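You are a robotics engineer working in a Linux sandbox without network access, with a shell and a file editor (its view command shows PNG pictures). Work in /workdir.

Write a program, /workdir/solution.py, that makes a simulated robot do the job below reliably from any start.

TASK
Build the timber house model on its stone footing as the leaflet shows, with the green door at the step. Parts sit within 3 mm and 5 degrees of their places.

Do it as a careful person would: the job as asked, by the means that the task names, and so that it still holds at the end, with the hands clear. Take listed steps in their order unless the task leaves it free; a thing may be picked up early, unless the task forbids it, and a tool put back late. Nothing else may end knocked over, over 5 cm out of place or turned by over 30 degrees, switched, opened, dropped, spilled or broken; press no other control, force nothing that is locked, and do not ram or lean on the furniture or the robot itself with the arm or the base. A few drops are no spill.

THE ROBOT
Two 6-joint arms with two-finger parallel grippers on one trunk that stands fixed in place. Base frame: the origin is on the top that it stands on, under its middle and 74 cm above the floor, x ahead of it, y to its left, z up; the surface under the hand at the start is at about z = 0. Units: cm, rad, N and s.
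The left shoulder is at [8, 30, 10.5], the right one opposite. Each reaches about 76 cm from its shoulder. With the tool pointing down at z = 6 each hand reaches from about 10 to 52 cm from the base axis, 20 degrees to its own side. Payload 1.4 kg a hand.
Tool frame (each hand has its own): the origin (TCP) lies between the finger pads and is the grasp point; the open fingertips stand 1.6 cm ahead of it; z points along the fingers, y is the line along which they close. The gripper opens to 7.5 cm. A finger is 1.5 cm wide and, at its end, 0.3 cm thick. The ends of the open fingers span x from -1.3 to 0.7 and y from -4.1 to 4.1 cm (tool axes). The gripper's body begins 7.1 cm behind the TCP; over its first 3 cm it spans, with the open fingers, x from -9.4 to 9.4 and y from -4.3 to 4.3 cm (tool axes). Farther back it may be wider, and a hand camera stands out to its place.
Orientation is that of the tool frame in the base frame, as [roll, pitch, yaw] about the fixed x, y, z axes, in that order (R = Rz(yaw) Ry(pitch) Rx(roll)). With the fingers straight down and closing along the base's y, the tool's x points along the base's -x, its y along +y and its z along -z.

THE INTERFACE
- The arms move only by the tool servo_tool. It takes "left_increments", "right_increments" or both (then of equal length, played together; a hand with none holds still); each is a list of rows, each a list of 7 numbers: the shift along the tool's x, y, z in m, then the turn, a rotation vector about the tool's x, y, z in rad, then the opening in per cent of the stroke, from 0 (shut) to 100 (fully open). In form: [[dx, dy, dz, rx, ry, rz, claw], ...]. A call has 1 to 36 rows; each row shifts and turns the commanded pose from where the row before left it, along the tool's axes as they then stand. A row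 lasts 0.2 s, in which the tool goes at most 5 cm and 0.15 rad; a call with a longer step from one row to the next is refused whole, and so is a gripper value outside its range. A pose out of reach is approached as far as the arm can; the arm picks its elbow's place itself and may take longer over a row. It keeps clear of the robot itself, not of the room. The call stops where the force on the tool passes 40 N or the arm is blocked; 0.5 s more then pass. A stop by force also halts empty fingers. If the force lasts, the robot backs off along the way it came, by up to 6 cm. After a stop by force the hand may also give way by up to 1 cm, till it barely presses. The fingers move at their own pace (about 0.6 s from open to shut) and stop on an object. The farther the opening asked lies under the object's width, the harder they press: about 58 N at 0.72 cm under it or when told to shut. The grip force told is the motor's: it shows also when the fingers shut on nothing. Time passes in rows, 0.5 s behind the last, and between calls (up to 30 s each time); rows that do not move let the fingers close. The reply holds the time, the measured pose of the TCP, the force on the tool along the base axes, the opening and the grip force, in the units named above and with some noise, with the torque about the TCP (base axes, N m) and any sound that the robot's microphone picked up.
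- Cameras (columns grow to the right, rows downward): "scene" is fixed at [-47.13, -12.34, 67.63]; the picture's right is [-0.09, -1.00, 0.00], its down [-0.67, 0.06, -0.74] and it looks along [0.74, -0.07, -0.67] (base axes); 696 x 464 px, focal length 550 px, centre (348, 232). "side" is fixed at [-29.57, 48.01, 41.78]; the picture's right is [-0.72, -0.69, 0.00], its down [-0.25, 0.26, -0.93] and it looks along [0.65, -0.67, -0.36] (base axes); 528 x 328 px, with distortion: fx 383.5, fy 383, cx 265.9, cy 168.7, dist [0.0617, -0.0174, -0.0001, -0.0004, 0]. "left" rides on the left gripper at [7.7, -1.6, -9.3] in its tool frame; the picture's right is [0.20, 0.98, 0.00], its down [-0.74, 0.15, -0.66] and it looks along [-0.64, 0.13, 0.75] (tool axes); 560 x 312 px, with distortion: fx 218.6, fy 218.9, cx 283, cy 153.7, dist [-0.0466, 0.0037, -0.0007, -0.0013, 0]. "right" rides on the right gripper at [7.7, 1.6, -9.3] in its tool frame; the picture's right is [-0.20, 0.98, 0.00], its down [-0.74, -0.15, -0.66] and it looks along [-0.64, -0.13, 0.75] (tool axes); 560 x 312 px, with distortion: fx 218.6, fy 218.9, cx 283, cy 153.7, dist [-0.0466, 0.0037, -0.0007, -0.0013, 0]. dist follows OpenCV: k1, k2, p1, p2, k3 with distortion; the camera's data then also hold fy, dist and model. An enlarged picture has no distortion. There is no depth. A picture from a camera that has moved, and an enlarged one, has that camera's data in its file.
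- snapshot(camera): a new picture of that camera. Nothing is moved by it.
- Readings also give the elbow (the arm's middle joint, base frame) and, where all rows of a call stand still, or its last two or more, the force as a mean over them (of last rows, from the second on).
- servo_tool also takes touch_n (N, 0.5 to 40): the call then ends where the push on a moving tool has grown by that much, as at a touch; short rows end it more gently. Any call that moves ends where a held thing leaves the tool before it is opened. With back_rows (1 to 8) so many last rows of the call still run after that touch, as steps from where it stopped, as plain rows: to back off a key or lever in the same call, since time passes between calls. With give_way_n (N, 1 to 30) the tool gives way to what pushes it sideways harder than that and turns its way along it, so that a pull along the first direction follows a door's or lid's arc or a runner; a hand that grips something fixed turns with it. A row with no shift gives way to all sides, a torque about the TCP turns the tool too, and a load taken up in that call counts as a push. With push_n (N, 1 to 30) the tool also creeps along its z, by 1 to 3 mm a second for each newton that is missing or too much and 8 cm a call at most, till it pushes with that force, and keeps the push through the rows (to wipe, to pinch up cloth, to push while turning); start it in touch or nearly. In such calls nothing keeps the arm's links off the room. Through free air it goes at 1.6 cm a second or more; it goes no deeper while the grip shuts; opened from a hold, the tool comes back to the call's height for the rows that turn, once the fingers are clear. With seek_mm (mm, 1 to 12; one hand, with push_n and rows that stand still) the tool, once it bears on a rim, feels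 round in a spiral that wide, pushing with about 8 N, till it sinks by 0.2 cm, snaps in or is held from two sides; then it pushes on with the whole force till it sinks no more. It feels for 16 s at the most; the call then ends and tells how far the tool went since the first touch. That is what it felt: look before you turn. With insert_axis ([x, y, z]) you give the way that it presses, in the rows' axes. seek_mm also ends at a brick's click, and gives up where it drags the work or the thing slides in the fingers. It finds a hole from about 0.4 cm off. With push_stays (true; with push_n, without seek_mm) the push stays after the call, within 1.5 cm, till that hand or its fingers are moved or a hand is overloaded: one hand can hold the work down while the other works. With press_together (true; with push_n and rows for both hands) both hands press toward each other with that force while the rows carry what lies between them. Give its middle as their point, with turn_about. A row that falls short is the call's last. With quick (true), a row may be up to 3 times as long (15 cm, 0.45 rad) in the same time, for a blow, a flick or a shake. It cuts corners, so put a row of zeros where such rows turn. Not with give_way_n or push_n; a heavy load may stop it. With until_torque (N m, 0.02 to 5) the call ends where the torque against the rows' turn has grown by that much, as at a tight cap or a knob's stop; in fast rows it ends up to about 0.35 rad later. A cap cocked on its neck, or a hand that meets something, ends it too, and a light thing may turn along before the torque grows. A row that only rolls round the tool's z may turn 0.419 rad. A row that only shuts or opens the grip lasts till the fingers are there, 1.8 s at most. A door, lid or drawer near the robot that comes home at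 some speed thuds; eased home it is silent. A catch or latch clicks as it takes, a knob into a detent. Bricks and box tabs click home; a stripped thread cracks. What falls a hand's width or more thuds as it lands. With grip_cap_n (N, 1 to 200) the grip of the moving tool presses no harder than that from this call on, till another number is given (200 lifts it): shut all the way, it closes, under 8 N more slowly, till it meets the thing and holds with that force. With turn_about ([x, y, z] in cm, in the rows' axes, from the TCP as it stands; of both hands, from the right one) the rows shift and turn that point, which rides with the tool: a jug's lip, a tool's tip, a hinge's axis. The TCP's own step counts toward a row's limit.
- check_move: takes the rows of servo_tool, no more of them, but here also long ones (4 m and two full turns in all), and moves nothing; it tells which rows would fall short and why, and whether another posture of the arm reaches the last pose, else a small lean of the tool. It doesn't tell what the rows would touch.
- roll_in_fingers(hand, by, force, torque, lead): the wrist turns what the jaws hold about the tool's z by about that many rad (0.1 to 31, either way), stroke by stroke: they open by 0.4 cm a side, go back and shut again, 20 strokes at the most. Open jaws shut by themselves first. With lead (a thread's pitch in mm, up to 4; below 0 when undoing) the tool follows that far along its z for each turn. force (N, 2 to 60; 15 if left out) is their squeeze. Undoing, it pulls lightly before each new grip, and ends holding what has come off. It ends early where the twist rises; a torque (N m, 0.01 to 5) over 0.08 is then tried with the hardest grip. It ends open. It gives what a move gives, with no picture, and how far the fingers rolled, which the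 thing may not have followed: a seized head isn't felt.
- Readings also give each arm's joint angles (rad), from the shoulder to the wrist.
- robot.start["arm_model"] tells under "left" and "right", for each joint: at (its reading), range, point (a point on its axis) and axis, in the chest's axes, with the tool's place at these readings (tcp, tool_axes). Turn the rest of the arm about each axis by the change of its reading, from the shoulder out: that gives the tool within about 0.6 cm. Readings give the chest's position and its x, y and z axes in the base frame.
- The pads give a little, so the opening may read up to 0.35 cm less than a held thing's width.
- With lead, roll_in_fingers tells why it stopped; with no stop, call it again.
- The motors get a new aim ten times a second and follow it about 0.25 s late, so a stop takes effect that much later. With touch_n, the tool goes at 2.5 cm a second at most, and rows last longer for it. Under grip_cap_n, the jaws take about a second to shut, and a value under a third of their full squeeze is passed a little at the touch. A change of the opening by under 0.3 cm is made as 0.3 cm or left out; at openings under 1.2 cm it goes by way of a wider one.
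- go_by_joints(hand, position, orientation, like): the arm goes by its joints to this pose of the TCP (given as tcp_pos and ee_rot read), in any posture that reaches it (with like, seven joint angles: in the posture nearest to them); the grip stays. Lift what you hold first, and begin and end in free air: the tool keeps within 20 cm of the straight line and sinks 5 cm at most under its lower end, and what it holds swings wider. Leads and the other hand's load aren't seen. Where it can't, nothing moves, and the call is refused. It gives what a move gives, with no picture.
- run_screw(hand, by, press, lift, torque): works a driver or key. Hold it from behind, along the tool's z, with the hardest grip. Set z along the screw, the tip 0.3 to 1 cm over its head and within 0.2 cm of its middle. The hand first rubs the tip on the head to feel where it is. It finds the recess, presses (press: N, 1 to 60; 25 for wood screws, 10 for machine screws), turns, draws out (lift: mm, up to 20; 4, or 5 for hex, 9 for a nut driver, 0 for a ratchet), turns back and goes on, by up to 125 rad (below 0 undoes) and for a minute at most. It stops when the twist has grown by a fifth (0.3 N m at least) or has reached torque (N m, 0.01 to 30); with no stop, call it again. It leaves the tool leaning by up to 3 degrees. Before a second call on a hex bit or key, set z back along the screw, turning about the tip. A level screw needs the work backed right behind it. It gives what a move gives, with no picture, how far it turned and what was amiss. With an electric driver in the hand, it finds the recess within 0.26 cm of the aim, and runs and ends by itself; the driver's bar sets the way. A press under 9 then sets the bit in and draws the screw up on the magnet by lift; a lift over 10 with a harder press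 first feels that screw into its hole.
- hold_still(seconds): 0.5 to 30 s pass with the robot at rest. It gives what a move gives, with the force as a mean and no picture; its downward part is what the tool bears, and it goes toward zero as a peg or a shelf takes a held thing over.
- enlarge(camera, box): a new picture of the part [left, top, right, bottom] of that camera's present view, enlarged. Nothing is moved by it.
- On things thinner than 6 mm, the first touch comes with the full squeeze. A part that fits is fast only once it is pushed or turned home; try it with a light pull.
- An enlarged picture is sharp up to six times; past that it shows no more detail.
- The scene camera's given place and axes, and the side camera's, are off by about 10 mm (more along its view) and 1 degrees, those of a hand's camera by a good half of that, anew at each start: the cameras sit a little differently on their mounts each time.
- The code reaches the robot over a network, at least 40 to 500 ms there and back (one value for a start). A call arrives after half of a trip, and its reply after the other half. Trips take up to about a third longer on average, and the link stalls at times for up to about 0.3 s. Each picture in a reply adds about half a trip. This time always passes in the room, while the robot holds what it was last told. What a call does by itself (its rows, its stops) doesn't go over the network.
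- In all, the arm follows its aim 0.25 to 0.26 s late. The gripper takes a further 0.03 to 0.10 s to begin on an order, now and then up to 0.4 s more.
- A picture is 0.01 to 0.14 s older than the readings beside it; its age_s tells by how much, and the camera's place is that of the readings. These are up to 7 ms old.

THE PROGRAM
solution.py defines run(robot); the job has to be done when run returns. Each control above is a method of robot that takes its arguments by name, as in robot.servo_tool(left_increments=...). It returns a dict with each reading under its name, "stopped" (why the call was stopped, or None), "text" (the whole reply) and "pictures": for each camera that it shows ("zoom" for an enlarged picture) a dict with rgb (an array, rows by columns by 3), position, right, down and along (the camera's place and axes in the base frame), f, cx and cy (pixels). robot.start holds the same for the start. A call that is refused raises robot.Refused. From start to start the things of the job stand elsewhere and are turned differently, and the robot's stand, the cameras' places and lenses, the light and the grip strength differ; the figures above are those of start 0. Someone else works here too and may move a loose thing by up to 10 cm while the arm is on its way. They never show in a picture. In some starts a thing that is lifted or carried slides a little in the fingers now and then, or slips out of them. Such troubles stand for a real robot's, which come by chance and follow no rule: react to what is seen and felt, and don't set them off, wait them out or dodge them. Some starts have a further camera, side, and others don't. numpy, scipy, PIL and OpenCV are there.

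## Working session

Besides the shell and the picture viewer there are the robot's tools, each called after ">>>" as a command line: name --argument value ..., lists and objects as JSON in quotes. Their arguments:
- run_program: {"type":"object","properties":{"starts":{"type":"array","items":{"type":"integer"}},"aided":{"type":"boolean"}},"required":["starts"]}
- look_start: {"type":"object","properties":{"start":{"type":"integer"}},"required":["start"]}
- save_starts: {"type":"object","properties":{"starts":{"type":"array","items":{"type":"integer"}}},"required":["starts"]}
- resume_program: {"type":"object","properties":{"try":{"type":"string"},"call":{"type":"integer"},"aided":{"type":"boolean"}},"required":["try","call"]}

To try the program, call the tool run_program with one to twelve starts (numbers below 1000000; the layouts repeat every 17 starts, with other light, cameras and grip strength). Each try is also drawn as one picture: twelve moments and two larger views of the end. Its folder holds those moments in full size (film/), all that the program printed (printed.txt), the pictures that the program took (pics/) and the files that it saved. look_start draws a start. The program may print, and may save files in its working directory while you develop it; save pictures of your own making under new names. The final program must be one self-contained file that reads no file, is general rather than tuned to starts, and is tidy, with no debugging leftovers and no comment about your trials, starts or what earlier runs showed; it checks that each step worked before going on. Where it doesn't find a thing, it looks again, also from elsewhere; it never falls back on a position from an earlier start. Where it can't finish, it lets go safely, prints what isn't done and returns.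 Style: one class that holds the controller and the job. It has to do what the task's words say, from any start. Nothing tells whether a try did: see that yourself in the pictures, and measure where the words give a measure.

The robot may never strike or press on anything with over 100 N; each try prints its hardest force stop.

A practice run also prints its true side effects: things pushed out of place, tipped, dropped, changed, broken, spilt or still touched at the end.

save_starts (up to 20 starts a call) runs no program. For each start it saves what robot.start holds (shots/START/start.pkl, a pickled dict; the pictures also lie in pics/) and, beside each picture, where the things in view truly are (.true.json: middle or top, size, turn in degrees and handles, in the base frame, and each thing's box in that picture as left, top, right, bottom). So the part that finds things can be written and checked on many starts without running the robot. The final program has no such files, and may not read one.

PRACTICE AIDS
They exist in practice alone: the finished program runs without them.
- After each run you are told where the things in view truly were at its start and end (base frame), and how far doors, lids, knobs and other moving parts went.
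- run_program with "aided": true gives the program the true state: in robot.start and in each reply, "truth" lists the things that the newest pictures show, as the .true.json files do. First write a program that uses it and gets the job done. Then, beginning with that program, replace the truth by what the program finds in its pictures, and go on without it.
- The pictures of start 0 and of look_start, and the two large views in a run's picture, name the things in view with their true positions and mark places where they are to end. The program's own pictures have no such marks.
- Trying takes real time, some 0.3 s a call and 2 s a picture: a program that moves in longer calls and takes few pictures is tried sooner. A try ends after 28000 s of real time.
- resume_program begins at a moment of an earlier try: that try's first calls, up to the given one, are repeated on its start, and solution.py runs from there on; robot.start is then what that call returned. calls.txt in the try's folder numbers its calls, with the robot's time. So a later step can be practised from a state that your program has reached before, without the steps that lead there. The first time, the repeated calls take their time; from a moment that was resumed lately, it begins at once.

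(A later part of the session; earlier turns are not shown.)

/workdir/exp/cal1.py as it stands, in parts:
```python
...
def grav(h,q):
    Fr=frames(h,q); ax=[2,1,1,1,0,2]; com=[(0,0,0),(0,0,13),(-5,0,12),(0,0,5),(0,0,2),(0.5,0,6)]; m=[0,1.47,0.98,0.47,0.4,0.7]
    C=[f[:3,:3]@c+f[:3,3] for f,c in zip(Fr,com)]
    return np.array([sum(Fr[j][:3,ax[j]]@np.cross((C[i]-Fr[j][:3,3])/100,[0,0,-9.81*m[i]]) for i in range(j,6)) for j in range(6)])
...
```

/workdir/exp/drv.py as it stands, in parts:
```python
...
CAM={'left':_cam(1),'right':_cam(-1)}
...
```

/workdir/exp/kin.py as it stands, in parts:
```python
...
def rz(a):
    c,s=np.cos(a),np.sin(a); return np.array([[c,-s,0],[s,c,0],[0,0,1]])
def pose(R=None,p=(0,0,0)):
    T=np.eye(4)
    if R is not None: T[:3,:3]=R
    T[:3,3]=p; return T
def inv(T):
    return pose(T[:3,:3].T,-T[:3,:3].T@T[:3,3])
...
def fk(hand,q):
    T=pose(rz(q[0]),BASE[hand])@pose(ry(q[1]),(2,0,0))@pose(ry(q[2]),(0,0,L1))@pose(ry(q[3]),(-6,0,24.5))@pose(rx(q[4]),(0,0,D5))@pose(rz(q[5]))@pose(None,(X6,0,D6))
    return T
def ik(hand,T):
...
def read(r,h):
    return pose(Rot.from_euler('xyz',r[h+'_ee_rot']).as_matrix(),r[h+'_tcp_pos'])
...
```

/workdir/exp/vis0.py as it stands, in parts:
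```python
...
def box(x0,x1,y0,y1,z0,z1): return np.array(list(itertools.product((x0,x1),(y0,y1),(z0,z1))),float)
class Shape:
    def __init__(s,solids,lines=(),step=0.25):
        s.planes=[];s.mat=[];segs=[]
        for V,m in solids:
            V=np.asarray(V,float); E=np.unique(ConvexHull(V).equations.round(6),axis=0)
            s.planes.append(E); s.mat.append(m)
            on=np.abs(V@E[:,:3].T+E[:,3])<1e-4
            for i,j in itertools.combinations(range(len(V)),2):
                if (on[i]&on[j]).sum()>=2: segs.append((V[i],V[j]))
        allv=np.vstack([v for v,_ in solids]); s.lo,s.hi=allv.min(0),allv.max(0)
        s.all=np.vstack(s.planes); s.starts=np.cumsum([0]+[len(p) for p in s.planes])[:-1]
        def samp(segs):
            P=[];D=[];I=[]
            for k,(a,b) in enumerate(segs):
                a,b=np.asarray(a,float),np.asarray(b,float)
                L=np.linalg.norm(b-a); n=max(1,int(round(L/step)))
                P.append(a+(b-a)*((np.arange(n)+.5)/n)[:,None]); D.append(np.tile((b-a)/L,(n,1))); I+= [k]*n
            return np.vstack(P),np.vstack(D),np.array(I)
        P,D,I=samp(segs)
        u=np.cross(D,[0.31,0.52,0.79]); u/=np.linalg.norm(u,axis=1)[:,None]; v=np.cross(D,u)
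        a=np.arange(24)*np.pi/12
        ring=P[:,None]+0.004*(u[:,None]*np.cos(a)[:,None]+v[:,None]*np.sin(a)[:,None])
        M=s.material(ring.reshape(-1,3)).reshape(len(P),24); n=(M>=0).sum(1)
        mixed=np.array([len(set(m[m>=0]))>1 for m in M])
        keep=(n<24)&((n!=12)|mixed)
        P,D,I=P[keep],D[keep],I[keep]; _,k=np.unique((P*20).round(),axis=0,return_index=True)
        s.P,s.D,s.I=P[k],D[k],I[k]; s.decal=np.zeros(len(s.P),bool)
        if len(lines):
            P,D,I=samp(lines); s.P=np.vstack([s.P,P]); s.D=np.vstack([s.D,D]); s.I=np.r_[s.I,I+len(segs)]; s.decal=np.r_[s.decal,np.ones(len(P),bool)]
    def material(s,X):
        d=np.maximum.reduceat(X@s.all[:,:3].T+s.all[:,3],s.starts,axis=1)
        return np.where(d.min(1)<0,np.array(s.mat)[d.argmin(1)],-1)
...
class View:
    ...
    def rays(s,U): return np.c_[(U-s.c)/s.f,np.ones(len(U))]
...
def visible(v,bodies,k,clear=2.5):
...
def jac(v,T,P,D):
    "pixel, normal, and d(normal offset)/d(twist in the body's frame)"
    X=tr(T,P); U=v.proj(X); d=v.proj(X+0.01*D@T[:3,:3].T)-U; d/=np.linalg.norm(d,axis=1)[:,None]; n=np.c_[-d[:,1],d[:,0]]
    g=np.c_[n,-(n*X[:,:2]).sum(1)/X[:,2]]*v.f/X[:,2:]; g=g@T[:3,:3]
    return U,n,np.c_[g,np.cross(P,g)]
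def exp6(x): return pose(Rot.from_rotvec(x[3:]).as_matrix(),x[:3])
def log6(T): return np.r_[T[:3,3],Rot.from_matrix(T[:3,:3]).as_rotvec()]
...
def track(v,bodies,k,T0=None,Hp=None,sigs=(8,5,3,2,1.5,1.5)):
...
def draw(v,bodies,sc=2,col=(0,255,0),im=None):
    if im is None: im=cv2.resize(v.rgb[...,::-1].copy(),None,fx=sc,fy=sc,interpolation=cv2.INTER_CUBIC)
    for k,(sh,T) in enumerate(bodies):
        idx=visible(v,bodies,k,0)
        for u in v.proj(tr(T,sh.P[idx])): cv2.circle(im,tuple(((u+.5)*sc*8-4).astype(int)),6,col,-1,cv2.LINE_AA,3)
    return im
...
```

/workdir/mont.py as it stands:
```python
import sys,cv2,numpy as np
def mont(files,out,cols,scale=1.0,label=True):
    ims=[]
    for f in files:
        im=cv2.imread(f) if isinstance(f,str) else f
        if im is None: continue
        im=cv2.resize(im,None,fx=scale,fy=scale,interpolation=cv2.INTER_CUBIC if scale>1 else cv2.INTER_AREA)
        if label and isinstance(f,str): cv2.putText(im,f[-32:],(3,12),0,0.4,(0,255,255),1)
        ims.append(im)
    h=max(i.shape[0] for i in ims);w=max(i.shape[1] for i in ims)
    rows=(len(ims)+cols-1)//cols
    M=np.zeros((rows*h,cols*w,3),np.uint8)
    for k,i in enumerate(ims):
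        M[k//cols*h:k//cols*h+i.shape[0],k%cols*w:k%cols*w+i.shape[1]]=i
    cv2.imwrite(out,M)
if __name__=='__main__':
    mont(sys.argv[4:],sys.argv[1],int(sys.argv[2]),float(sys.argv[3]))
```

View /workdir/v/a.png

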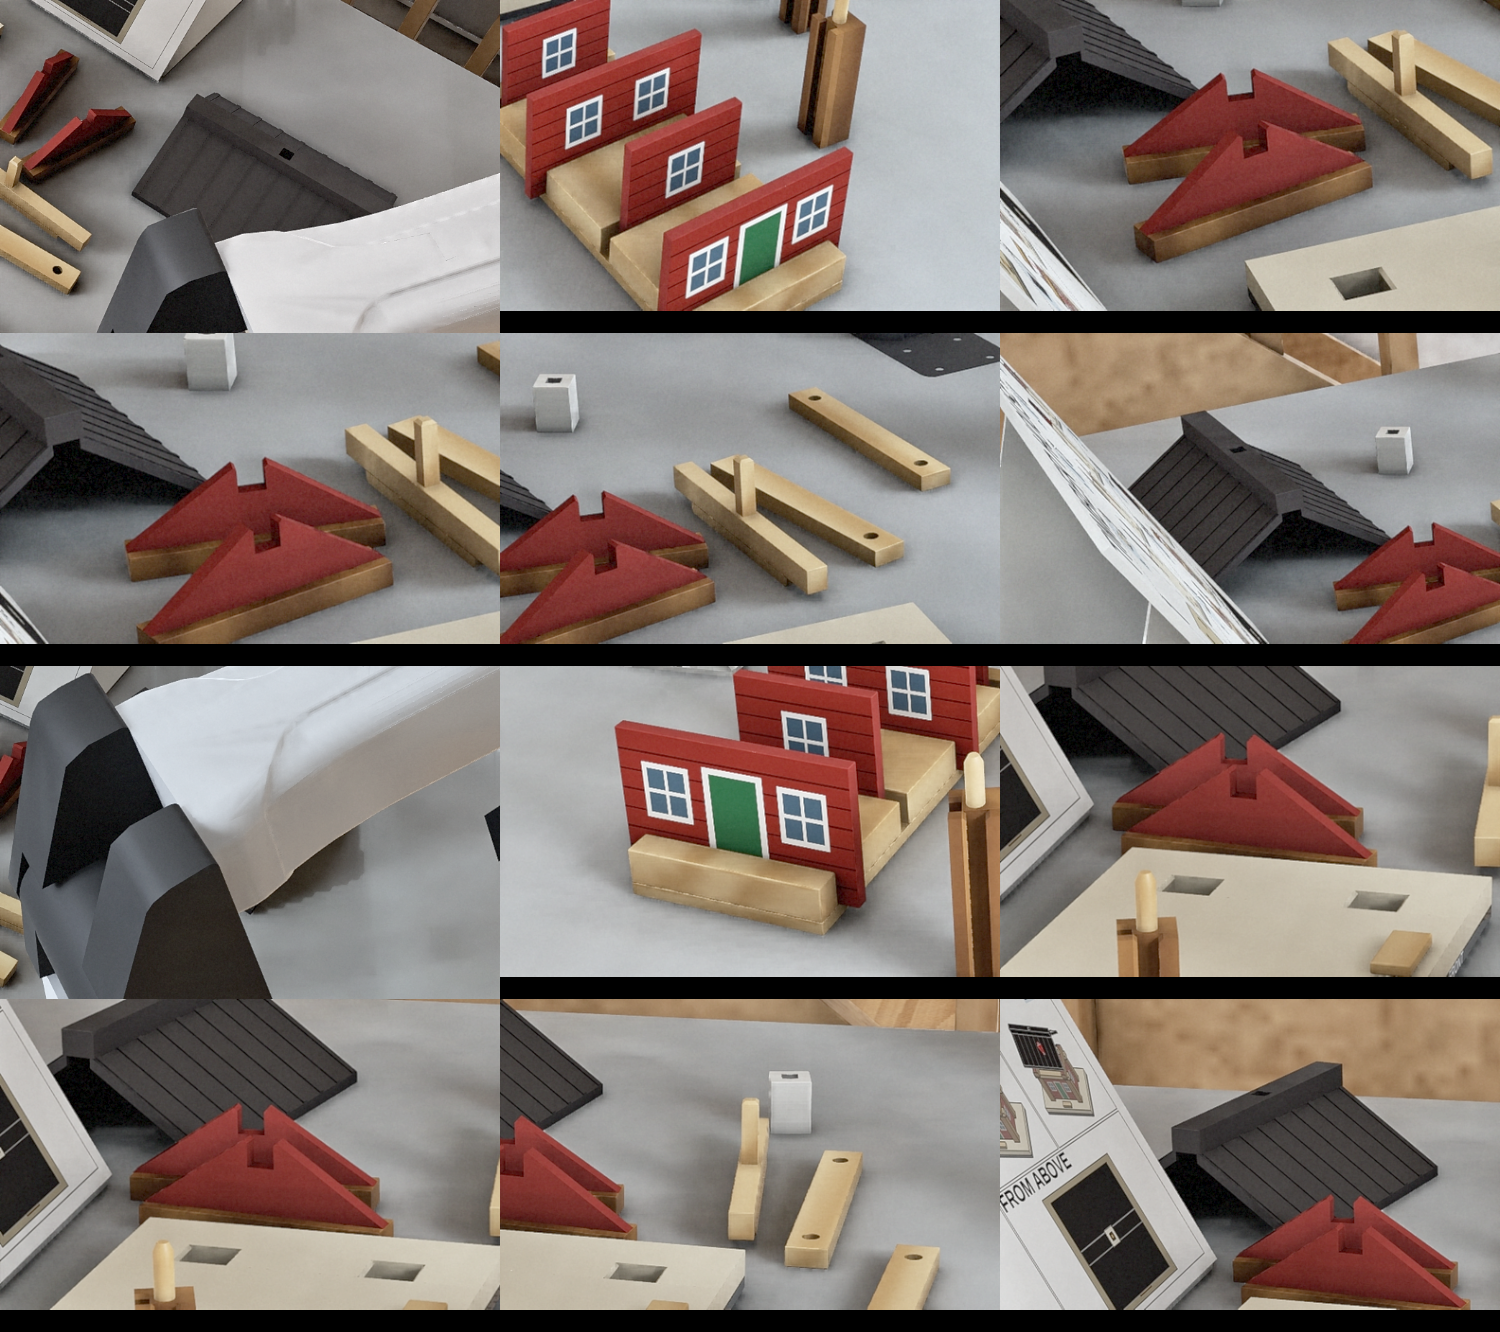

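```bash
cd /workdir/exp; python3 - <<'E'
s=open('vis0.py').read()
s=s.replace("segs.append((V[i],V[j]))","segs.append((V[i],V[j])); ids.append((len(s.mat)-1,i,j))").replace("s.planes=[];s.mat=[];segs=[]","s.planes=[];s.mat=[];segs=[];ids=[]")
s=s.replace("    def material(s,X):","""        s.ids=ids; s.segs=s.ends(solids,lines); A=s.segs[s.I]; s.frac=np.linalg.norm(s.P-A[:,0],axis=1)/np.linalg.norm(A[:,1]-A[:,0],axis=1)
    def ends(s,solids,lines): return np.array([(solids[k][0][i],solids[k][0][j]) for k,i,j in s.ids]+list(lines),float)
    def points(s,solids,lines):
        A=s.ends(solids,lines)[s.I]; return A[:,0]+(A[:,1]-A[:,0])*s.frac[:,None]
    def material(s,X):""")
open('vis0.py','w').write(s)
E
cat > cad0.py <<'E'
from vis0 import *
def prism(prof,axis,a,b):
    return np.array([np.insert(np.array(p,float),axis,t) for p in prof for t in (a,b)])
def rect(axis,t,u0,u1,v0,v1):
    P=[np.insert(np.array(p,float),axis,t) for p in [(u0,v0),(u1,v0),(u1,v1),(u0,v1)]]; return list(zip(P,P[1:]+P[:1]))
def ring(x,y,z,r,n=16): return [np.array([x+r*np.cos(a),y+r*np.sin(a),z]) for a in np.arange(n)*2*np.pi/n]
def loop(P): return list(zip(P,P[1:]+P[:1]))
def m_foot(a=1.05,c=0.15,zb=1.0,sx=1.8,s0=-7.3,s1=-5.8,sz=3.0,px=6,py=4):
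    S=[]
    for g in(-1,1):
        S.append((prism([(g*10,zb),(g*10,2.5),(g*(px+a+c),2.5),(g*(px+a),2.5-c),(g*(px+a),zb)],1,-8,8),0))
    S.append((prism([(g*u,v) for g in(-1,1) for u,v in[(px-a,zb),(px-a,2.5-c),(px-a-c,2.5)]],1,-8,8),0))
    for k in(-1,1):
        for g in(-1,1): S.append((prism([(g*8,zb),(g*8,2.5),(g*(py+a+c),2.5),(g*(py+a),2.5-c),(g*(py+a),zb)],0,k*px-a-c,k*px+a+c),0))
        S.append((prism([(g*u,v) for g in(-1,1) for u,v in[(py-a,zb),(py-a,2.5-c),(py-a-c,2.5)]],0,k*px-a-c,k*px+a+c),0))
    return S+[(box(-10,10,-8,8,0,zb),1),(box(-sx,sx,s0,s1,2.5,sz),2)],[]
def m_post(w=0.375,d=0.5,c=0.15,cz=0.15,H=8,r=0.35,rt=0.2,zt=9.55):
    S=[(box(-1,d,-1,d,0,H),3)]
    S.append((prism([(-1,0),(-w,0),(-w,H-cz),(-w-c,H),(-1,H)],0,d,1),3)); S.append((prism([(-1,0),(-w,0),(-w,H-cz),(-w-c,H),(-1,H)],1,d,1),3))
    S.append((np.array([(x,y,z) for x,y in[(w,w),(w,1),(1,w),(1,1)] for z in(0,H-cz)]+list(box(w+c,1,w+c,1,H,H)[::2])),3))
    S.append((np.array(ring(0,0,H,r)+ring(0,0,zt,r)+ring(0,0,9.8,rt)),2))
    return S,[]
def window(x,h,z0,z1): return [l for y in(-.3,.3) for l in rect(1,y,x-h,x+h,z0,z1)]
def m_end(L=3.425,h=1.1,z0=2.7,z1=5.0): return [(box(-L,L,-.3,.3,0,6.5),4)],window(0,h,z0,z1)
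def m_win(L=5.425,h=1.1,z0=2.7,z1=5.0,x=2.4): return [(box(-L,L,-.3,.3,0,6.5),4)],window(-x,h,z0,z1)+window(x,h,z0,z1)
def m_door(L=5.425,h=1.1,z0=2.7,z1=5.0,x=3.1,dw=1.35,dz=5.2): return [(box(-L,L,-.3,.3,0,6.5),4)],window(-x,h,z0,z1)+window(x,h,z0,z1)+window(0,dw,0,dz)
def m_plate(L=7.6,x=6,r=0.4,w=1): return [(box(-L,L,-w,w,0,1),2)],loop(ring(x,0,1,r))+loop(ring(-x,0,1,r))
def m_gable(L=5.8,zb=1.1,t=0.45,l=5.6,z0=1.2,n=0.675,zn=3.6,n2=0.83,H=4.7,zc=4.5,w=1):
    return [(box(-w,w,-L,L,0,zb),3),(box(-t,t,-n,n,zb,zn),4)]+[(prism([(g*n,zb),(g*l,zb),(g*l,z0),(g*n2,H),(g*n,zc)],0,-t,t),4) for g in(-1,1)],[]
def m_ridge(L=7.8,k=5.4,zk=0.8,zb=2.1,p=0.4,c=0.15,H=5.2,w=.6,wk=.6,cz=.2):
    return [(box(-L,L,-w,w,zk,zb),2),(box(-k,k,-wk,wk,0,zk),2),(np.vstack([box(-p,p,-p,p,zb,H-cz),box(c-p,p-c,c-p,p-c,H,H)[::2]]),2)],[]
def m_roof(L=8.6,Y=7.2,ye=6.95,ze=0.35,w=1.0,zc=5.2,H=6.4,zu=4.9,a=0.475,zi=4.6):
    return [(prism([(g*ye,0),(g*Y,ze),(g*w,zc),(g*(w-.25),zi+.25)],0,-L,L),5) for g in(-1,1)]+[(box(-L,L,-w,w,zu,H),5)],rect(2,H,-a,a,-a,a)
def m_chim(w=1.1,a=0.475,H=3): return [(box(-w,w,-w,w,0,H),6)],rect(2,H,-a,a,-a,a)
def m_rack(w=4.0,L=10.2,H=2.2,s=0.4,p=5.5,zb=0.6):
    e=[-L]+[k*p+g*s for k in(-1.5,-.5,.5,1.5) for g in(-1,1)]+[L]
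    return [(box(-w,w,-L,L,0,zb),2)]+[(box(-w,w,e[i],e[i+1],zb,H),2) for i in range(0,10,2)],[]
MK={'stone footing':m_foot,'corner post':m_post,'end wall':m_end,'window wall':m_win,'door wall':m_door,'wall plate':m_plate,'gable':m_gable,'ridge beam':m_ridge,'roof':m_roof,'chimney':m_chim,'rack':m_rack}
def world(truth):
    W=[]
    for t in truth:
        if t['name'] in MK: W.append([t['name'],pose(rz(np.radians(t['yaw'])),[*t['centre'][:2],0.6*t['name'].endswith('wall')])])
    w=[T for n,T in W if n.endswith('wall')]
    if len(w)==4: W.append(['rack',pose(w[0][:3,:3],[*np.mean([T[:2,3] for T in w],0),0])])
    return W
def gradmaps(v,s=1.5):
    im=cv2.GaussianBlur(np.sqrt(v.im)*16,(0,0),s); gx,gy=cv2.Sobel(im,-1,1,0)/8*s,cv2.Sobel(im,-1,0,1)/8*s; M=[]
    for a in np.arange(8)*np.pi/8:
        g=np.linalg.norm(gx*np.cos(a)+gy*np.sin(a),axis=2)-np.linalg.norm(gy*np.cos(a)-gx*np.sin(a),axis=2); M.append(np.clip(g/5,0,1))
    return np.array(M,np.float32)
def shift_search(v,B,ks,R=110):
    M=gradmaps(v,2.0); H,W=M.shape[1:]; K=np.zeros((8,H,W),np.float32)
    for k in ks:
        sh,T=B[k]; idx=visible(v,B,k,1.0)
        if len(idx)<3: continue
        U,n,J=jac(v,T,sh.P[idx],sh.D[idx]); o=(np.arctan2(n[:,1],n[:,0])/np.pi*8).round().astype(int)%8; K[o,U[:,1].round().astype(int),U[:,0].round().astype(int)]=1
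    S=sum(cv2.matchTemplate(cv2.copyMakeBorder(M[o],R,R,R,R,cv2.BORDER_CONSTANT,value=0.05),K[o],cv2.TM_CCORR) for o in range(8))/max(K.sum(),1)
    y,x=np.unravel_index(S.argmax(),S.shape); d=np.array([x-R,y-R])
    a=v.rays(np.array([[W/2,H/2]])); b=v.rays(np.array([[W/2,H/2]])+d)
    return pose(Rot.align_vectors(b,a)[0].as_matrix()),S.max()
E
cat > fitcad.py <<'E'
from cad0 import *
import sys,glob,json,inspect; sys.path.insert(0,'..'); from mont import mont
np.set_printoptions(precision=3,suppress=True,linewidth=170)
SH={n:Shape(*f(),step=0.15) for n,f in MK.items()}
obs=[]
for run in sorted(glob.glob('../runs/008*')):
    L=pickle.load(open(run+'/log.pkl','rb')); W=world(L[0]['truth'])
    for cam in['scene','side']:
        E=[e for e in L if e['cam']==cam and e['tag']!='wide']
        e=[e for e in E if e['tag']['name']=='stone footing'][0]; v=View(e['pic']); B=[(SH[n],inv(v.T)@T) for n,T in W]
        C,sc=shift_search(v,B,range(len(B)))
        for e in E:
            v=View(e['pic']); v.T=v.T@inv(C); B=[(SH[n],inv(v.T)@T) for n,T in W]
            k=int(np.argmin([np.linalg.norm(T[:2,3]-e['tag']['centre'][:2]) for n,T in W]))
            C2,sc=shift_search(v,B,range(len(B)),40); B=[(s,C2@T) for s,T in B]
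            obs.append(dict(v=v,names=[n for n,T in W],T=[T for s,T in B],k=k,sc=sc))
            if W[k][0]=='window wall': obs.append(dict(obs[-1],k=len(W)-1))
L=pickle.load(open('../runs/008_start5/log.pkl','rb')); W=world(L[0]['truth'])
cal=pickle.load(open('cal0.pkl','rb'))['005_start5']
for r in cal[::2]:
    obs.append(dict(v=r[5],names=[n for n,T in W],T=[r[6]@inv(W[0][1])@T for n,T in W],k=0,sc=1))
DQ={'right':np.radians([0.9,0.15,-1,3.7,2.2,1]),'left':np.radians([0.3,0.1,-.8,-.9,-.4,-2.5])}
exec(open('drv.py').read())
for num,h,k in [(6,'left',0),(7,'left',0),(11,'left',1),(12,'left',1),(16,'left',3),(17,'left',3),(21,'left',8),(31,'right',10),(35,'right',13),(27,'right',13),(40,'right',12),(45,'right',15),(49,'right',14)]:
    p=json.load(open(f'../runs/006_start5/pics/{num:03d}_zoom.json')); p['rgb']=cv2.imread(f'../runs/006_start5/pics/{num:03d}_zoom.png')[...,::-1]; v=View(p)
    v.T=fk(h,ik(h,v.T@inv(CAM[h]))+DQ[h])@CAM[h]; B=[(SH[n],inv(v.T)@T) for n,T in W]
    C,sc=shift_search(v,B,[k],140); obs.append(dict(v=v,names=[n for n,T in W],T=[C@T for s,T in B],k=k,sc=sc,close=1))
pickle.dump(obs,open('obs.pkl','wb'))
ims=[draw(o['v'],[(SH[n],T) for n,T in zip(o['names'],o['T'])],1) for o in obs if o.get('close')]
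mont(ims[:12],'../v/a.png',3,0.8)
E
time python3 fitcad.py
```

```text
real	0m46.243s
user	0m45.378s
sys	0m2.553s
```

View /workdir/v/a.png

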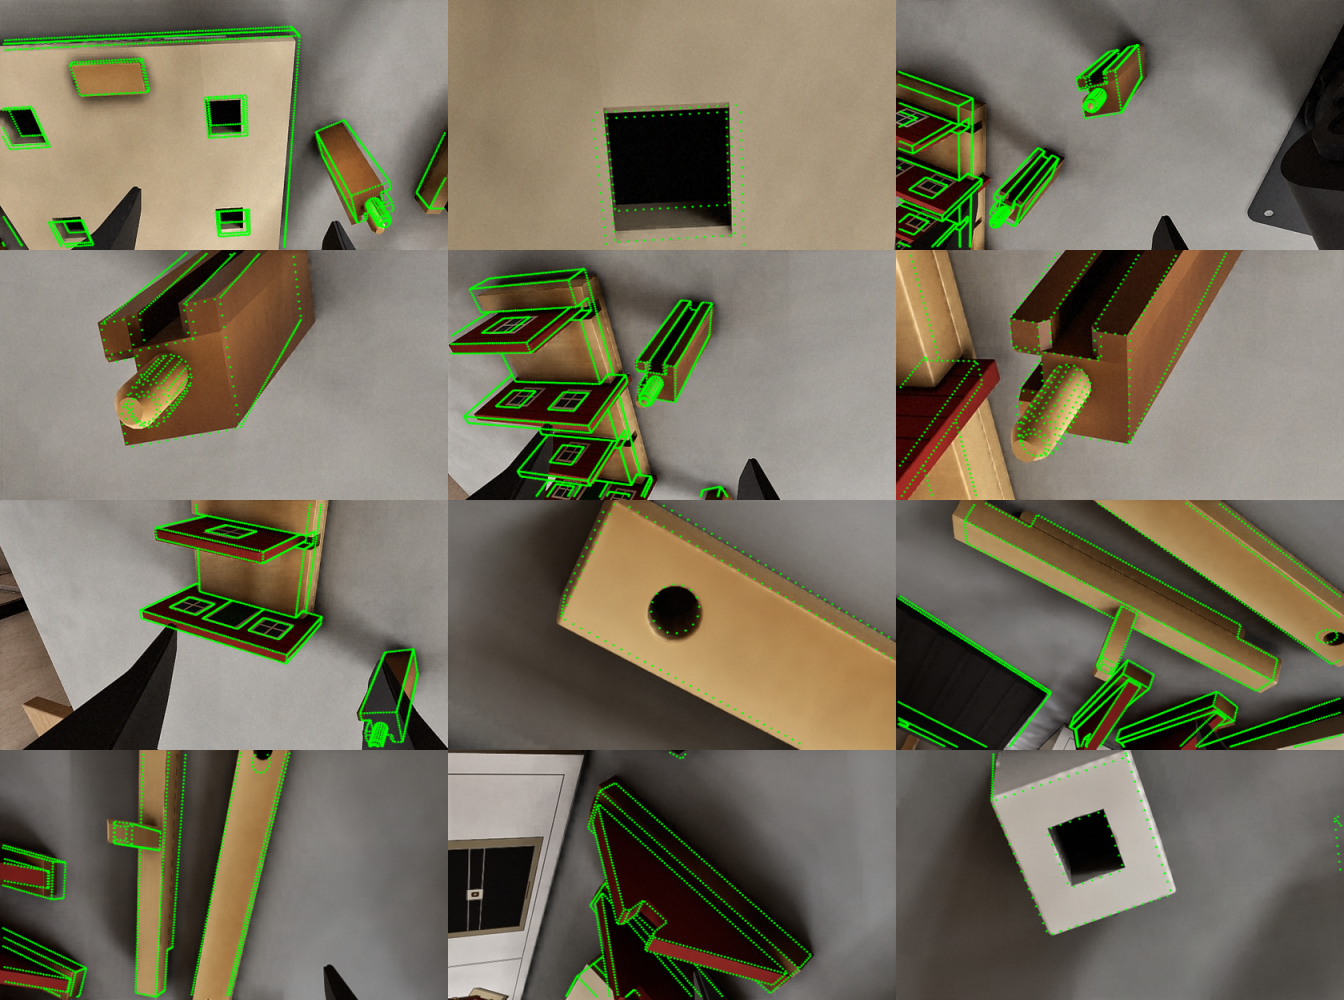

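```bash
cd /workdir/exp; cat > fitcad2.py <<'E'
from cad0 import *
import sys,inspect,json,os; sys.path.insert(0,'..'); from mont import mont
np.set_printoptions(precision=3,suppress=True,linewidth=170)
obs=pickle.load(open('obs.pkl','rb'))
PAR={n:{k:p.default for k,p in inspect.signature(f).parameters.items()} for n,f in MK.items()}
if os.path.exists('par.json'):
    for n,p in json.load(open('par.json')).items(): PAR[n].update({k:v for k,v in p.items() if k in PAR[n]})
SH={n:Shape(*f(**PAR[n]),step=0.15) for n,f in MK.items()}
FIX={'corner post':[],'end wall':['L'],'window wall':['L'],'door wall':['L'],'wall plate':['L'],'gable':['L','H'],'ridge beam':['L','H'],'roof':['L','Y','H'],'chimney':['w','H'],'rack':['p','zb'],'stone footing':[]}
ims=[]
for name in (sys.argv[1:] or MK):
    O=[o for o in obs if o['names'][o['k']]==name]; keys=[k for k in PAR[name] if k not in FIX[name]]; p0=np.array([PAR[name][k] for k in keys]); p=p0.copy()
    for o in O: o['T0']=o['T'][o['k']]
    for sg in (7,5,4,3,2,1.5,1.5):
        par=dict(PAR[name],**dict(zip(keys,p))); sh=SH[name]=Shape(*MK[name](**par),step=0.15)
        dP=np.array([(sh.points(*MK[name](**dict(par,**{k:par[k]+1e-3})))-sh.P)/1e-3 for k in keys])
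        Hs=np.eye(len(keys))*100; bs=-100*(p-p0); good=0
        for o in O:
            k=o['k']; B=[(SH[n],T) for n,T in zip(o['names'],o['T']) if np.linalg.norm(T[:3,3]-o['T'][k][:3,3])<25 or T is o['T'][k]]; kk=[i for i,b in enumerate(B) if b[1] is o['T'][k]][0]
            Hp=np.diag([1,1,1,1500,1500,1500.]); T,info=track(o['v'],B,kk,o['T0'],Hp,(sg,)); o['T'][k]=T; o['inl']=0
            if info is None: continue
            o['inl']=info['inl']
            if sg<3 and info['inl']<0.3: continue
            good+=1; J=info['J']; K=np.einsum('pnk,nk->np',dP[:,info['idx']],J[:,:3]); r=info['r']; w=info['w']/(1+(r/(0.5*sg))**2)**2*0.5
            A=J.T@(J*w[:,None])+Hp; Bm=J.T@(K*w[:,None]); S=np.linalg.solve(A,Bm).T
            Hs+=K.T@(K*w[:,None])-S@Bm; bs+=K.T@(w*r)-S@(J.T@(w*r))
        p=p+np.linalg.solve(Hs,bs)
    PAR[name].update(dict(zip(keys,p.round(3).tolist()))); sd=np.sqrt(np.diag(np.linalg.inv(Hs)))
    print(name,good,'/',len(O),'inl %.2f'%np.median([o['inl'] for o in O]),' '.join('%s=%.3f(%.0f)'%(k,v,s*1000) for k,v,s in zip(keys,p,sd)))
    o=max(O,key=lambda o:o['inl']*o['v'].f/o['T'][o['k']][2,3]); ims.append(cv2.resize(draw(o['v'],[(SH[name],o['T'][o['k']])],1),(560,340)))
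json.dump(PAR,open('par.json','w')); pickle.dump(obs,open('obs2.pkl','wb')); mont(ims,'../v/a.png',3,0.85)
E
time python3 fitcad2.py
```

```text
stone footing 30 / 30 inl 0.81 a=1.017(3) c=0.012(4) zb=1.312(4) sx=1.768(7) s0=-7.374(5) s1=-5.817(6) sz=2.957(7) px=5.988(4) py=4.023(5)
corner post 16 / 16 inl 0.89 w=0.355(2) d=0.503(4) c=0.151(5) cz=0.150(9) H=7.807(8) r=0.355(2) rt=0.200(4) zt=9.422(21)
end wall 12 / 12 inl 0.89 h=1.114(5) z0=2.768(20) z1=5.120(9)
window wall 6 / 6 inl 0.91 h=1.002(4) z0=2.731(13) z1=5.108(8) x=2.331(4)
door wall 7 / 7 inl 0.95 h=1.120(4) z0=2.736(12) z1=5.114(7) x=3.203(4) dw=1.413(5) dz=5.364(8)
wall plate 13 / 13 inl 0.92 x=6.019(7) r=0.409(4) w=0.976(3)
gable 11 / 13 inl 0.85 zb=1.222(6) t=0.406(2) l=5.808(9) z0=1.229(9) n=0.640(5) zn=3.436(9) n2=0.786(8) zc=4.536(14) w=0.977(3)
ridge beam 7 / 8 inl 0.92 k=5.559(17) zk=0.645(21) zb=1.982(16) p=0.405(3) c=0.009(8) w=0.596(3) wk=0.606(16) cz=0.202(96)
roof 5 / 7 inl 0.62 ye=6.880(22) ze=0.471(20) w=0.897(5) zc=5.032(12) zu=4.982(27) a=0.478(11) zi=4.277(22)
chimney 5 / 7 inl 0.68 a=0.459(4)
rack 6 / 6 inl 0.52 w=3.887(21) L=10.096(13) H=2.172(11) s=0.381(5)
real	0m40.730s
user	0m59.453s
sys	0m2.261s
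```

View /workdir/v/a.png

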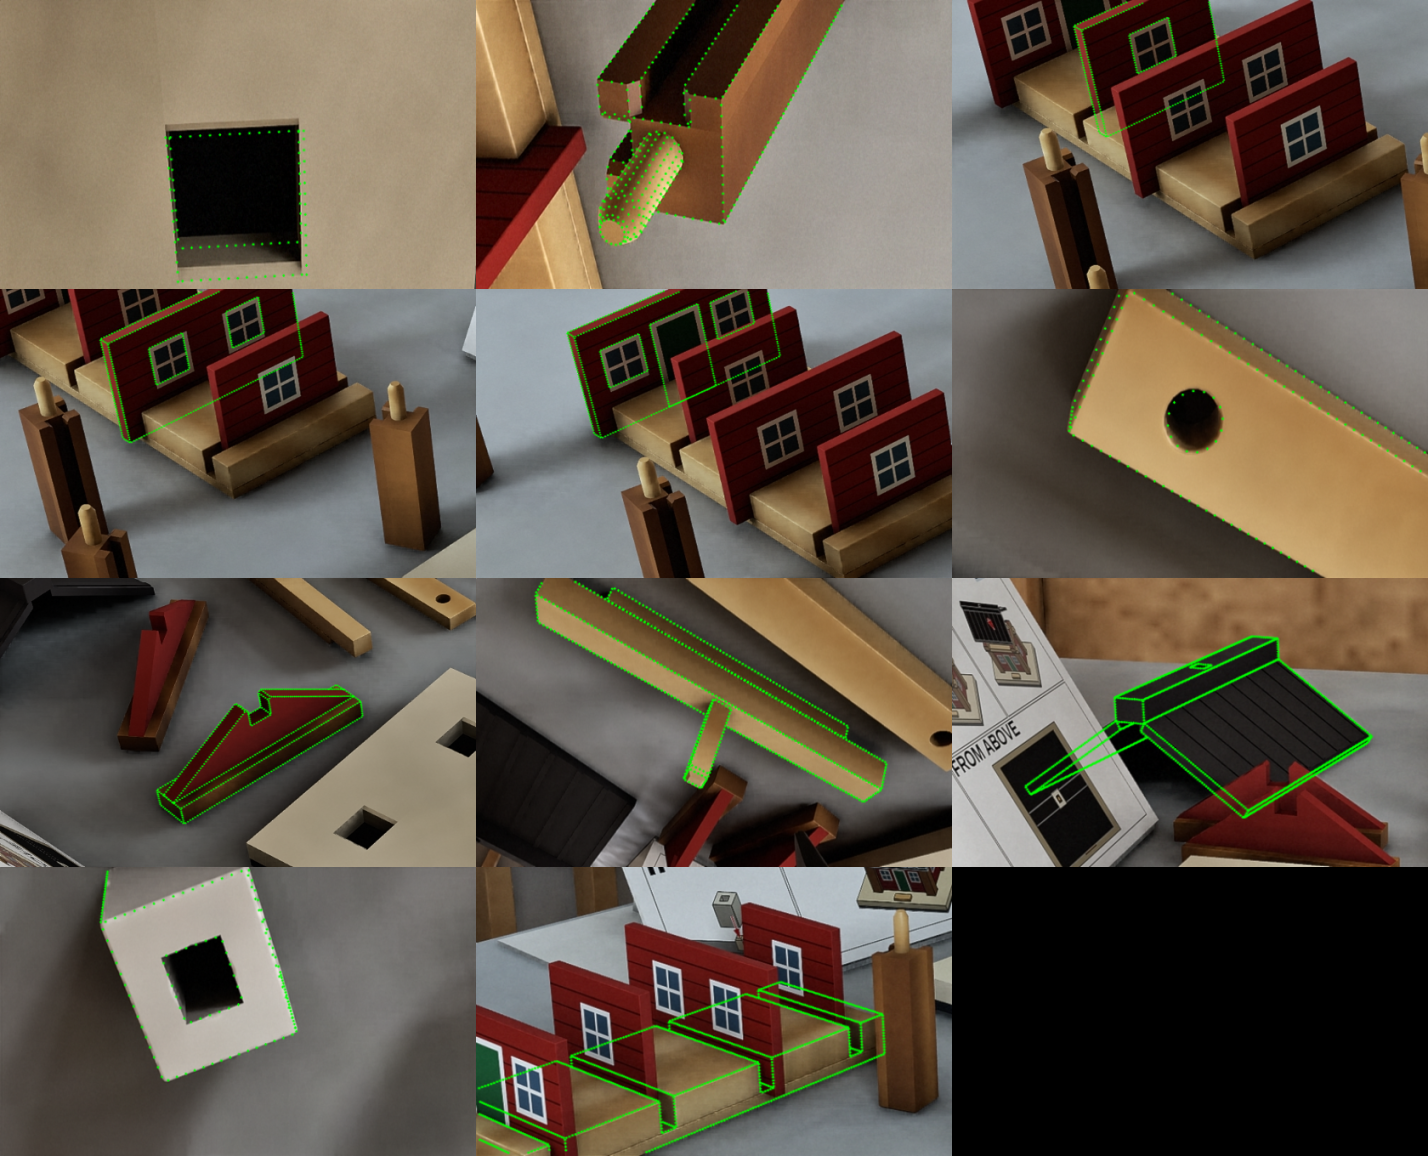

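```bash
cd /workdir/exp; python3 - <<'E'
import json
s=open('cad0.py').read()
a=s.index('def m_foot'); b=s.index('def m_post')
s=s[:a]+'''def m_foot(a=1.05,ay=1.05,c=0.15,cz=0.15,zb=1.0,zf=1.2,sx=1.8,s0=-7.4,s1=-5.8,sz=3.0,px=6,py=4):
    S=[(box(g*(px+a),g*10,-8,8,zb,2.5),0) for g in(-1,1)]+[(box(a-px,px-a,-8,8,zb,2.5),0)]
    for k in(-1,1):
        for g in(-1,1): S.append((prism([(g*8,zb),(g*8,2.5),(g*(py+ay+c),2.5),(g*(py+ay),2.5-cz),(g*(py+ay),zb)],0,k*px-a,k*px+a),0))
        S.append((prism([(g*u,v) for g in(-1,1) for u,v in[(py-ay,zb),(py-ay,2.5-cz),(py-ay-c,2.5)]],0,k*px-a,k*px+a),0))
    return S+[(box(-10,10,-8,8,0,zb),1),(box(-sx,sx,s0,s1,2.5,sz),2)],[]
'''+s[b:]
open('cad0.py','w').write(s)
P=json.load(open('par.json')); P['stone footing']={}; json.dump(P,open('par.json','w'))
E
sed -i "s/'stone footing':\[\]/'stone footing':['px','py']/" fitcad2.py; python3 fitcad2.py 'stone footing'; python3 - <<'E'
import cv2,sys; sys.path.insert(0,'..')
from mont import mont
import numpy as np
g=((np.arange(256)/255)**0.6*255).astype('uint8')
a=cv2.imread('../runs/006_start5/pics/007_zoom.png')[100:312,160:400]; b=cv2.imread('../runs/006_start5/pics/006_zoom.png')[25:205,0:240]; c=cv2.imread('../runs/002_start5/pics/014_zoom.png')[270:460,280:520]; d=cv2.imread('../runs/006_start5/pics/077_zoom.png')[90:290,260:500]
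mont([cv2.LUT(x,g) for x in(a,b,c,d)],'../v/a.png',2,2.0)
E
```

```text
stone footing 29 / 30 inl 0.81 a=1.021(3) ay=1.044(6) c=0.084(7) cz=0.138(23) zb=1.304(4) zf=1.200(100) sx=1.769(7) s0=-7.377(5) s1=-5.821(6) sz=2.954(7)
```

View /workdir/v/a.png

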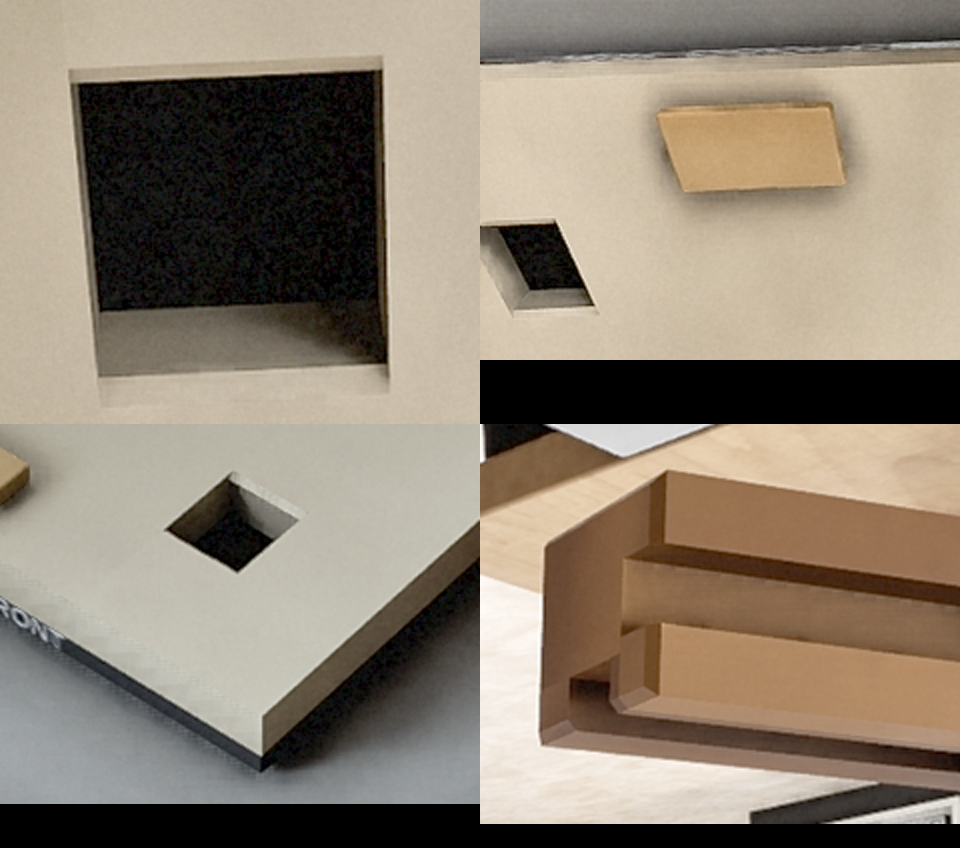

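```bash
cd /workdir/exp; cat > cal3.py <<'E'
from cad0 import *
exec(open('drv.py').read())
from scipy.optimize import least_squares
np.set_printoptions(precision=2,suppress=True,linewidth=170)
out=pickle.load(open('cal0.pkl','rb')); sh=Shape(*m_foot(a=1.03,ay=1.04,zb=1.3))
for run,res in out.items():
    for i,r in enumerate(res):
        B=[(sh,r[6])]; T,info=track(r[5],B,0,Hp=np.eye(6)*0.01,sigs=(3,2,1.5,1.5)); res[i]=(*r[:3],r[3]@r[6]@inv(T),info,r[5],T)
pickle.dump(out,open('cal3.pkl','wb'))
E
python3 cal3.py; cat > cal4.py <<'E'
from cal1 import *
out=pickle.load(open('cal3.pkl','rb'))
for run,res in out.items():
    LOG=pickle.load(open(f'../runs/{run}/log.pkl','rb'))
    for h in ['right','left']:
        R=[r for r in res if r[0]==h]; Q=np.array([ik(h,r[2]@inv(CAM[h])) for r in R]); G=np.array([grav(h,q) for q in Q]); QC=np.array([ik(h,e['cmd'][h]) for e in LOG if e['cam']==h])
        W=[np.linalg.cholesky(np.linalg.inv(np.linalg.inv(r[4]['H'])*4+np.diag([.03,.03,.03,.001,.001,.001])**2)).T for r in R]
        def err(x): return [log6(inv(r[6])@inv(exp6(x[18:24])@fk(h,q+x[:6]+x[12:18]*g)@CAM[h]@exp6(x[6:12]))@r[3]@r[6]) for r,q,g in zip(R,Q,G)]
        s=least_squares(lambda x:np.r_[np.ravel([w@e for w,e in zip(W,err(x))]),x/np.r_[[.05]*6,[.5]*3,[.012]*3,[.01]*6,.05,.05,.02,.0005,.0005,.005]],np.zeros(24),loss='cauchy'); x=s.x
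        E=np.array(err(x))*[1,1,1,57.3,57.3,57.3]
        print(run,h,'dq',x[:6]*57.3,'cam',x[6:9],x[9:12]*57.3,'c',x[12:18]*57.3,'base',x[18:21],x[21:]*57.3,'\n   footing-frame res',1.48*np.median(np.abs(E),0),E.std(0))
        if run.endswith('5') and h=='left':
            for r,q,g,qc in zip(R,Q,G,QC):
                print((ik(h,inv(exp6(x[18:24]))@r[3]@inv(CAM[h]@exp6(x[6:12])))-q)*57.3,'q',q.round(1),'lag',((q-qc)*57.3).round(1),'g',g[3:].round(2))
E
python3 cal4.py
```

```text
005_start5 right dq [-2.22 -0.25  0.84  2.72  1.53  1.08] cam [ 0.4  -0.29 -0.17] [-0.15  0.   -0.06] c [-0.    0.06 -0.09  0.57  1.29  0.03] base [ 0.   -0.38  0.  ] [-0.   -0.87  3.02] 
   footing-frame res [0.04 0.07 0.04 0.12 0.08 0.19] [0.08 0.08 0.04 0.09 0.08 0.14]
005_start5 left dq [-0.79 -1.31  1.32 -1.55  0.07 -2.71] cam [ 0.13 -0.   -0.15] [-0.75  0.15 -0.05] c [ 0.    0.08 -0.12  0.17  0.1   0.03] base [-0.01 -0.07 -0.  ] [ 0.55 -0.01  1.02] 
   footing-frame res [0.04 0.03 0.02 0.13 0.15 0.17] [0.05 0.09 0.04 0.43 0.13 0.15]
[-1.1  -0.81  0.37 -1.2  -0.16 -3.12] q [-0.9 -0.5  2.   1.3 -0.3 -0.1] lag [ 0.6  0.1 -0.6  0.4  0.6  0.3] g [ 0.47  0.14 -0.01]
[-0.55 -1.07  0.79 -1.47  0.21 -2.35] q [-0.  -0.2  1.9  1.4  0.5  0.8] lag [-0.2 -0.1  0.3 -0.3 -0.7 -0.4] g [-0.01 -0.21  0.01]
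[-1.1  -0.83  0.54 -1.48 -0.36 -2.98] q [-0.7 -0.2  1.9  1.1  0.1 -0.1] lag [ 0.6 -0.3  0.5  0.5  0.5  0.6] g [ 0.54 -0.04  0.  ]
[-0.87 -0.8   0.81 -1.63  0.16 -2.82] q [-0.7  0.3  1.4  1.4 -0.3  0.3] lag [ 0.1 -0.7  0.6 -0.2  0.2 -0.2] g [ 0.05  0.16 -0.01]
[-0.84 -1.03  0.72 -1.52 -0.02 -2.87] q [-0.8 -0.2  1.8  1.3 -0.2 -0.8] lag [-0.   0.3 -0.5  0.5 -0.2 -0.1] g [ 0.26  0.07 -0.  ]
[-1.17 -0.86  0.72 -1.56 -0.12 -3.11] q [-0.8 -0.   1.7  1.4 -0.3  1.3] lag [-0.1 -0.3  0.3  0.   0.3 -0.4] g [ 0.1   0.18 -0.01]
[-0.77 -1.24  1.18 -1.93  0.14 -2.58] q [-0.5  0.1  1.6  1.5 -0.1 -0.6] lag [-0.1 -0.3  0.4 -0.1 -0.5  0.4] g [-0.02  0.03 -0.  ]
[-1.27 -0.93  0.56 -1.24 -0.15 -3.51] q [-0.9 -0.4  2.1  1.4 -0.4  1.2] lag [ 0.4  0.5 -0.6  0.2  0.3 -0.4] g [ 0.03  0.22 -0.01]
[-1.13 -1.01  0.59 -1.43 -0.22 -2.85] q [-0.6 -0.4  2.   1.2  0.1  0.3] lag [ 0.2  0.5  0.   0.4 -0.2  0.4] g [ 0.4  -0.03 -0.  ]
[-0.96 -0.99  1.08 -1.85 -0.31 -3.04] q [-0.8  0.1  1.5  1.3  0.  -0.6] lag [ 0.2 -0.1 -0.2  0.2  0.4  0.4] g [ 0.26 -0.04  0.01]
[-1.11 -0.89  0.67 -1.53 -0.17 -2.94] q [-0.7 -0.1  1.7  1.3  0.   0.1] lag [-0.   0.6 -0.8  0.4 -0.3 -0.6] g [ 0.3  -0.02  0.  ]
[-1.   -1.11  0.62 -1.39 -0.13 -2.96] q [-0.8 -0.4  2.1  1.2 -0.2 -1.2] lag [ 0.2  0.2 -0.3  0.   0.2 -0. ] g [0.43 0.07 0.01]
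[-0.75 -1.05  0.54 -1.31  0.06 -2.64] q [-0.4 -0.4  2.   1.2  0.2  0.1] lag [ 0.3  0.   0.6  0.3 -0.2 -0. ] g [ 0.51 -0.08  0.01]
[-0.9  -0.91  0.53 -1.52 -0.07 -3.05] q [-0.6 -0.4  2.1  1.1 -0.   1.5] lag [ 0.2  0.3 -0.9  0.4  0.2 -0.7] g [ 0.4   0.03 -0.01]
[-0.88 -1.36  0.88 -1.62 -0.   -2.76] q [-0.3 -0.4  2.1  1.2  0.3 -1.5] lag [ 0.3  0.5 -0.3  0.  -0.2  0.8] g [ 0.43 -0.16  0.01]
[-0.54 -1.06  0.56 -1.33  0.25 -2.42] q [-0.3 -0.5  2.   1.4  0.3  0.1] lag [ 0.1 -0.   0.5 -0.2 -0.4 -0.3] g [ 0.41 -0.14  0.01]
[-0.82 -0.88  0.37 -1.35  0.01 -2.81] q [-0.4 -0.5  2.   1.2  0.2  1.4] lag [ 0.4 -0.3 -0.3  0.1  0.2 -0.4] g [ 0.52 -0.04 -0.01]
[-0.72 -0.85  0.65 -1.51  0.14 -2.53] q [-0.2 -0.   1.8  1.2  0.3  1. ] lag [-0.3 -0.3  0.2  0.3 -0.7  0.1] g [ 0.26 -0.12  0.  ]
[ 2.46  1.61 -1.8  -0.78  2.29  0.45] q [-0.7 -0.5  2.1  1.3 -0.1  0.9] lag [ 0.5  0.3 -0.2 -0.8  0.2  0.3] g [ 0.42  0.08 -0.01]
[-1.   -1.11  1.07 -1.76  0.06 -2.79] q [-0.7  0.1  1.5  1.4 -0.3 -0.7] lag [ 0.1 -0.7  0.7 -0.3  0.3  0.6] g [ 0.18  0.11 -0.  ]
[-0.55  0.97 -1.28 -0.4   0.26 -2.55] q [-0.5  0.1  1.5  1.2  0.3 -0.6] lag [-0.4 -0.4 -0.5  0.4 -0.6 -0.5] g [ 0.32 -0.14  0.01]
[-0.73 -1.01  0.94 -1.73  0.12 -2.79] q [-0.7  0.   1.7  1.3 -0.2 -0.7] lag [ 0.1  0.4 -0.3 -0.1  0.2  0.1] g [ 0.13  0.05 -0.  ]
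005_start7 right dq [ 0.13 -0.4  -0.41  0.47  0.13  0.67] cam [ 0.21 -0.48 -0.  ] [-0.21 -0.04 -0.09] c [-0.    0.06 -0.03  0.31  0.54  0.04] base [0.   0.02 0.  ] [-0.   -0.36  0.1 ] 
   footing-frame res [0.05 0.05 0.05 0.21 0.07 0.21] [0.08 0.09 0.05 0.15 0.1  0.16]
005_start7 left dq [ 2.41 -1.44  1.41  2.01 -1.03  1.58] cam [ 0.1   0.15 -0.05] [ 0.   -0.18 -0.11] c [ 0.    0.07 -0.02  0.25  0.2   0.1 ] base [ 0.   -0.22  0.  ] [ 0.4  -0.   -2.34] 
   footing-frame res [0.04 0.02 0.03 0.15 0.14 0.22] [0.06 0.03 0.03 0.15 0.12 0.15]
005_start10 right dq [-1.98 -1.35  0.85  1.88  0.11  0.68] cam [0.02 0.74 0.24] [ 0.39 -0.41 -0.24] c [-0.    0.05  0.04  0.19 -0.08  0.02] base [ 0.   -0.57 -0.  ] [-1.15 -0.01  2.37] 
   footing-frame res [0.14 0.06 0.06 0.12 0.21 0.27] [0.13 0.06 0.05 0.1  0.15 0.18]
005_start10 left dq [ 3.26 -0.84 -0.55  3.34 -0.07  1.47] cam [ 0.33  0.55 -1.66] [0.39 0.19 0.11] c [0.   0.08 0.19 0.19 0.29 0.06] base [-0.   -0.11  0.  ] [ 0.02 -0.01 -2.71] 
   footing-frame res [0.09 0.06 0.04 0.44 0.31 0.17] [0.28 0.12 0.14 0.41 0.4  0.29]
```

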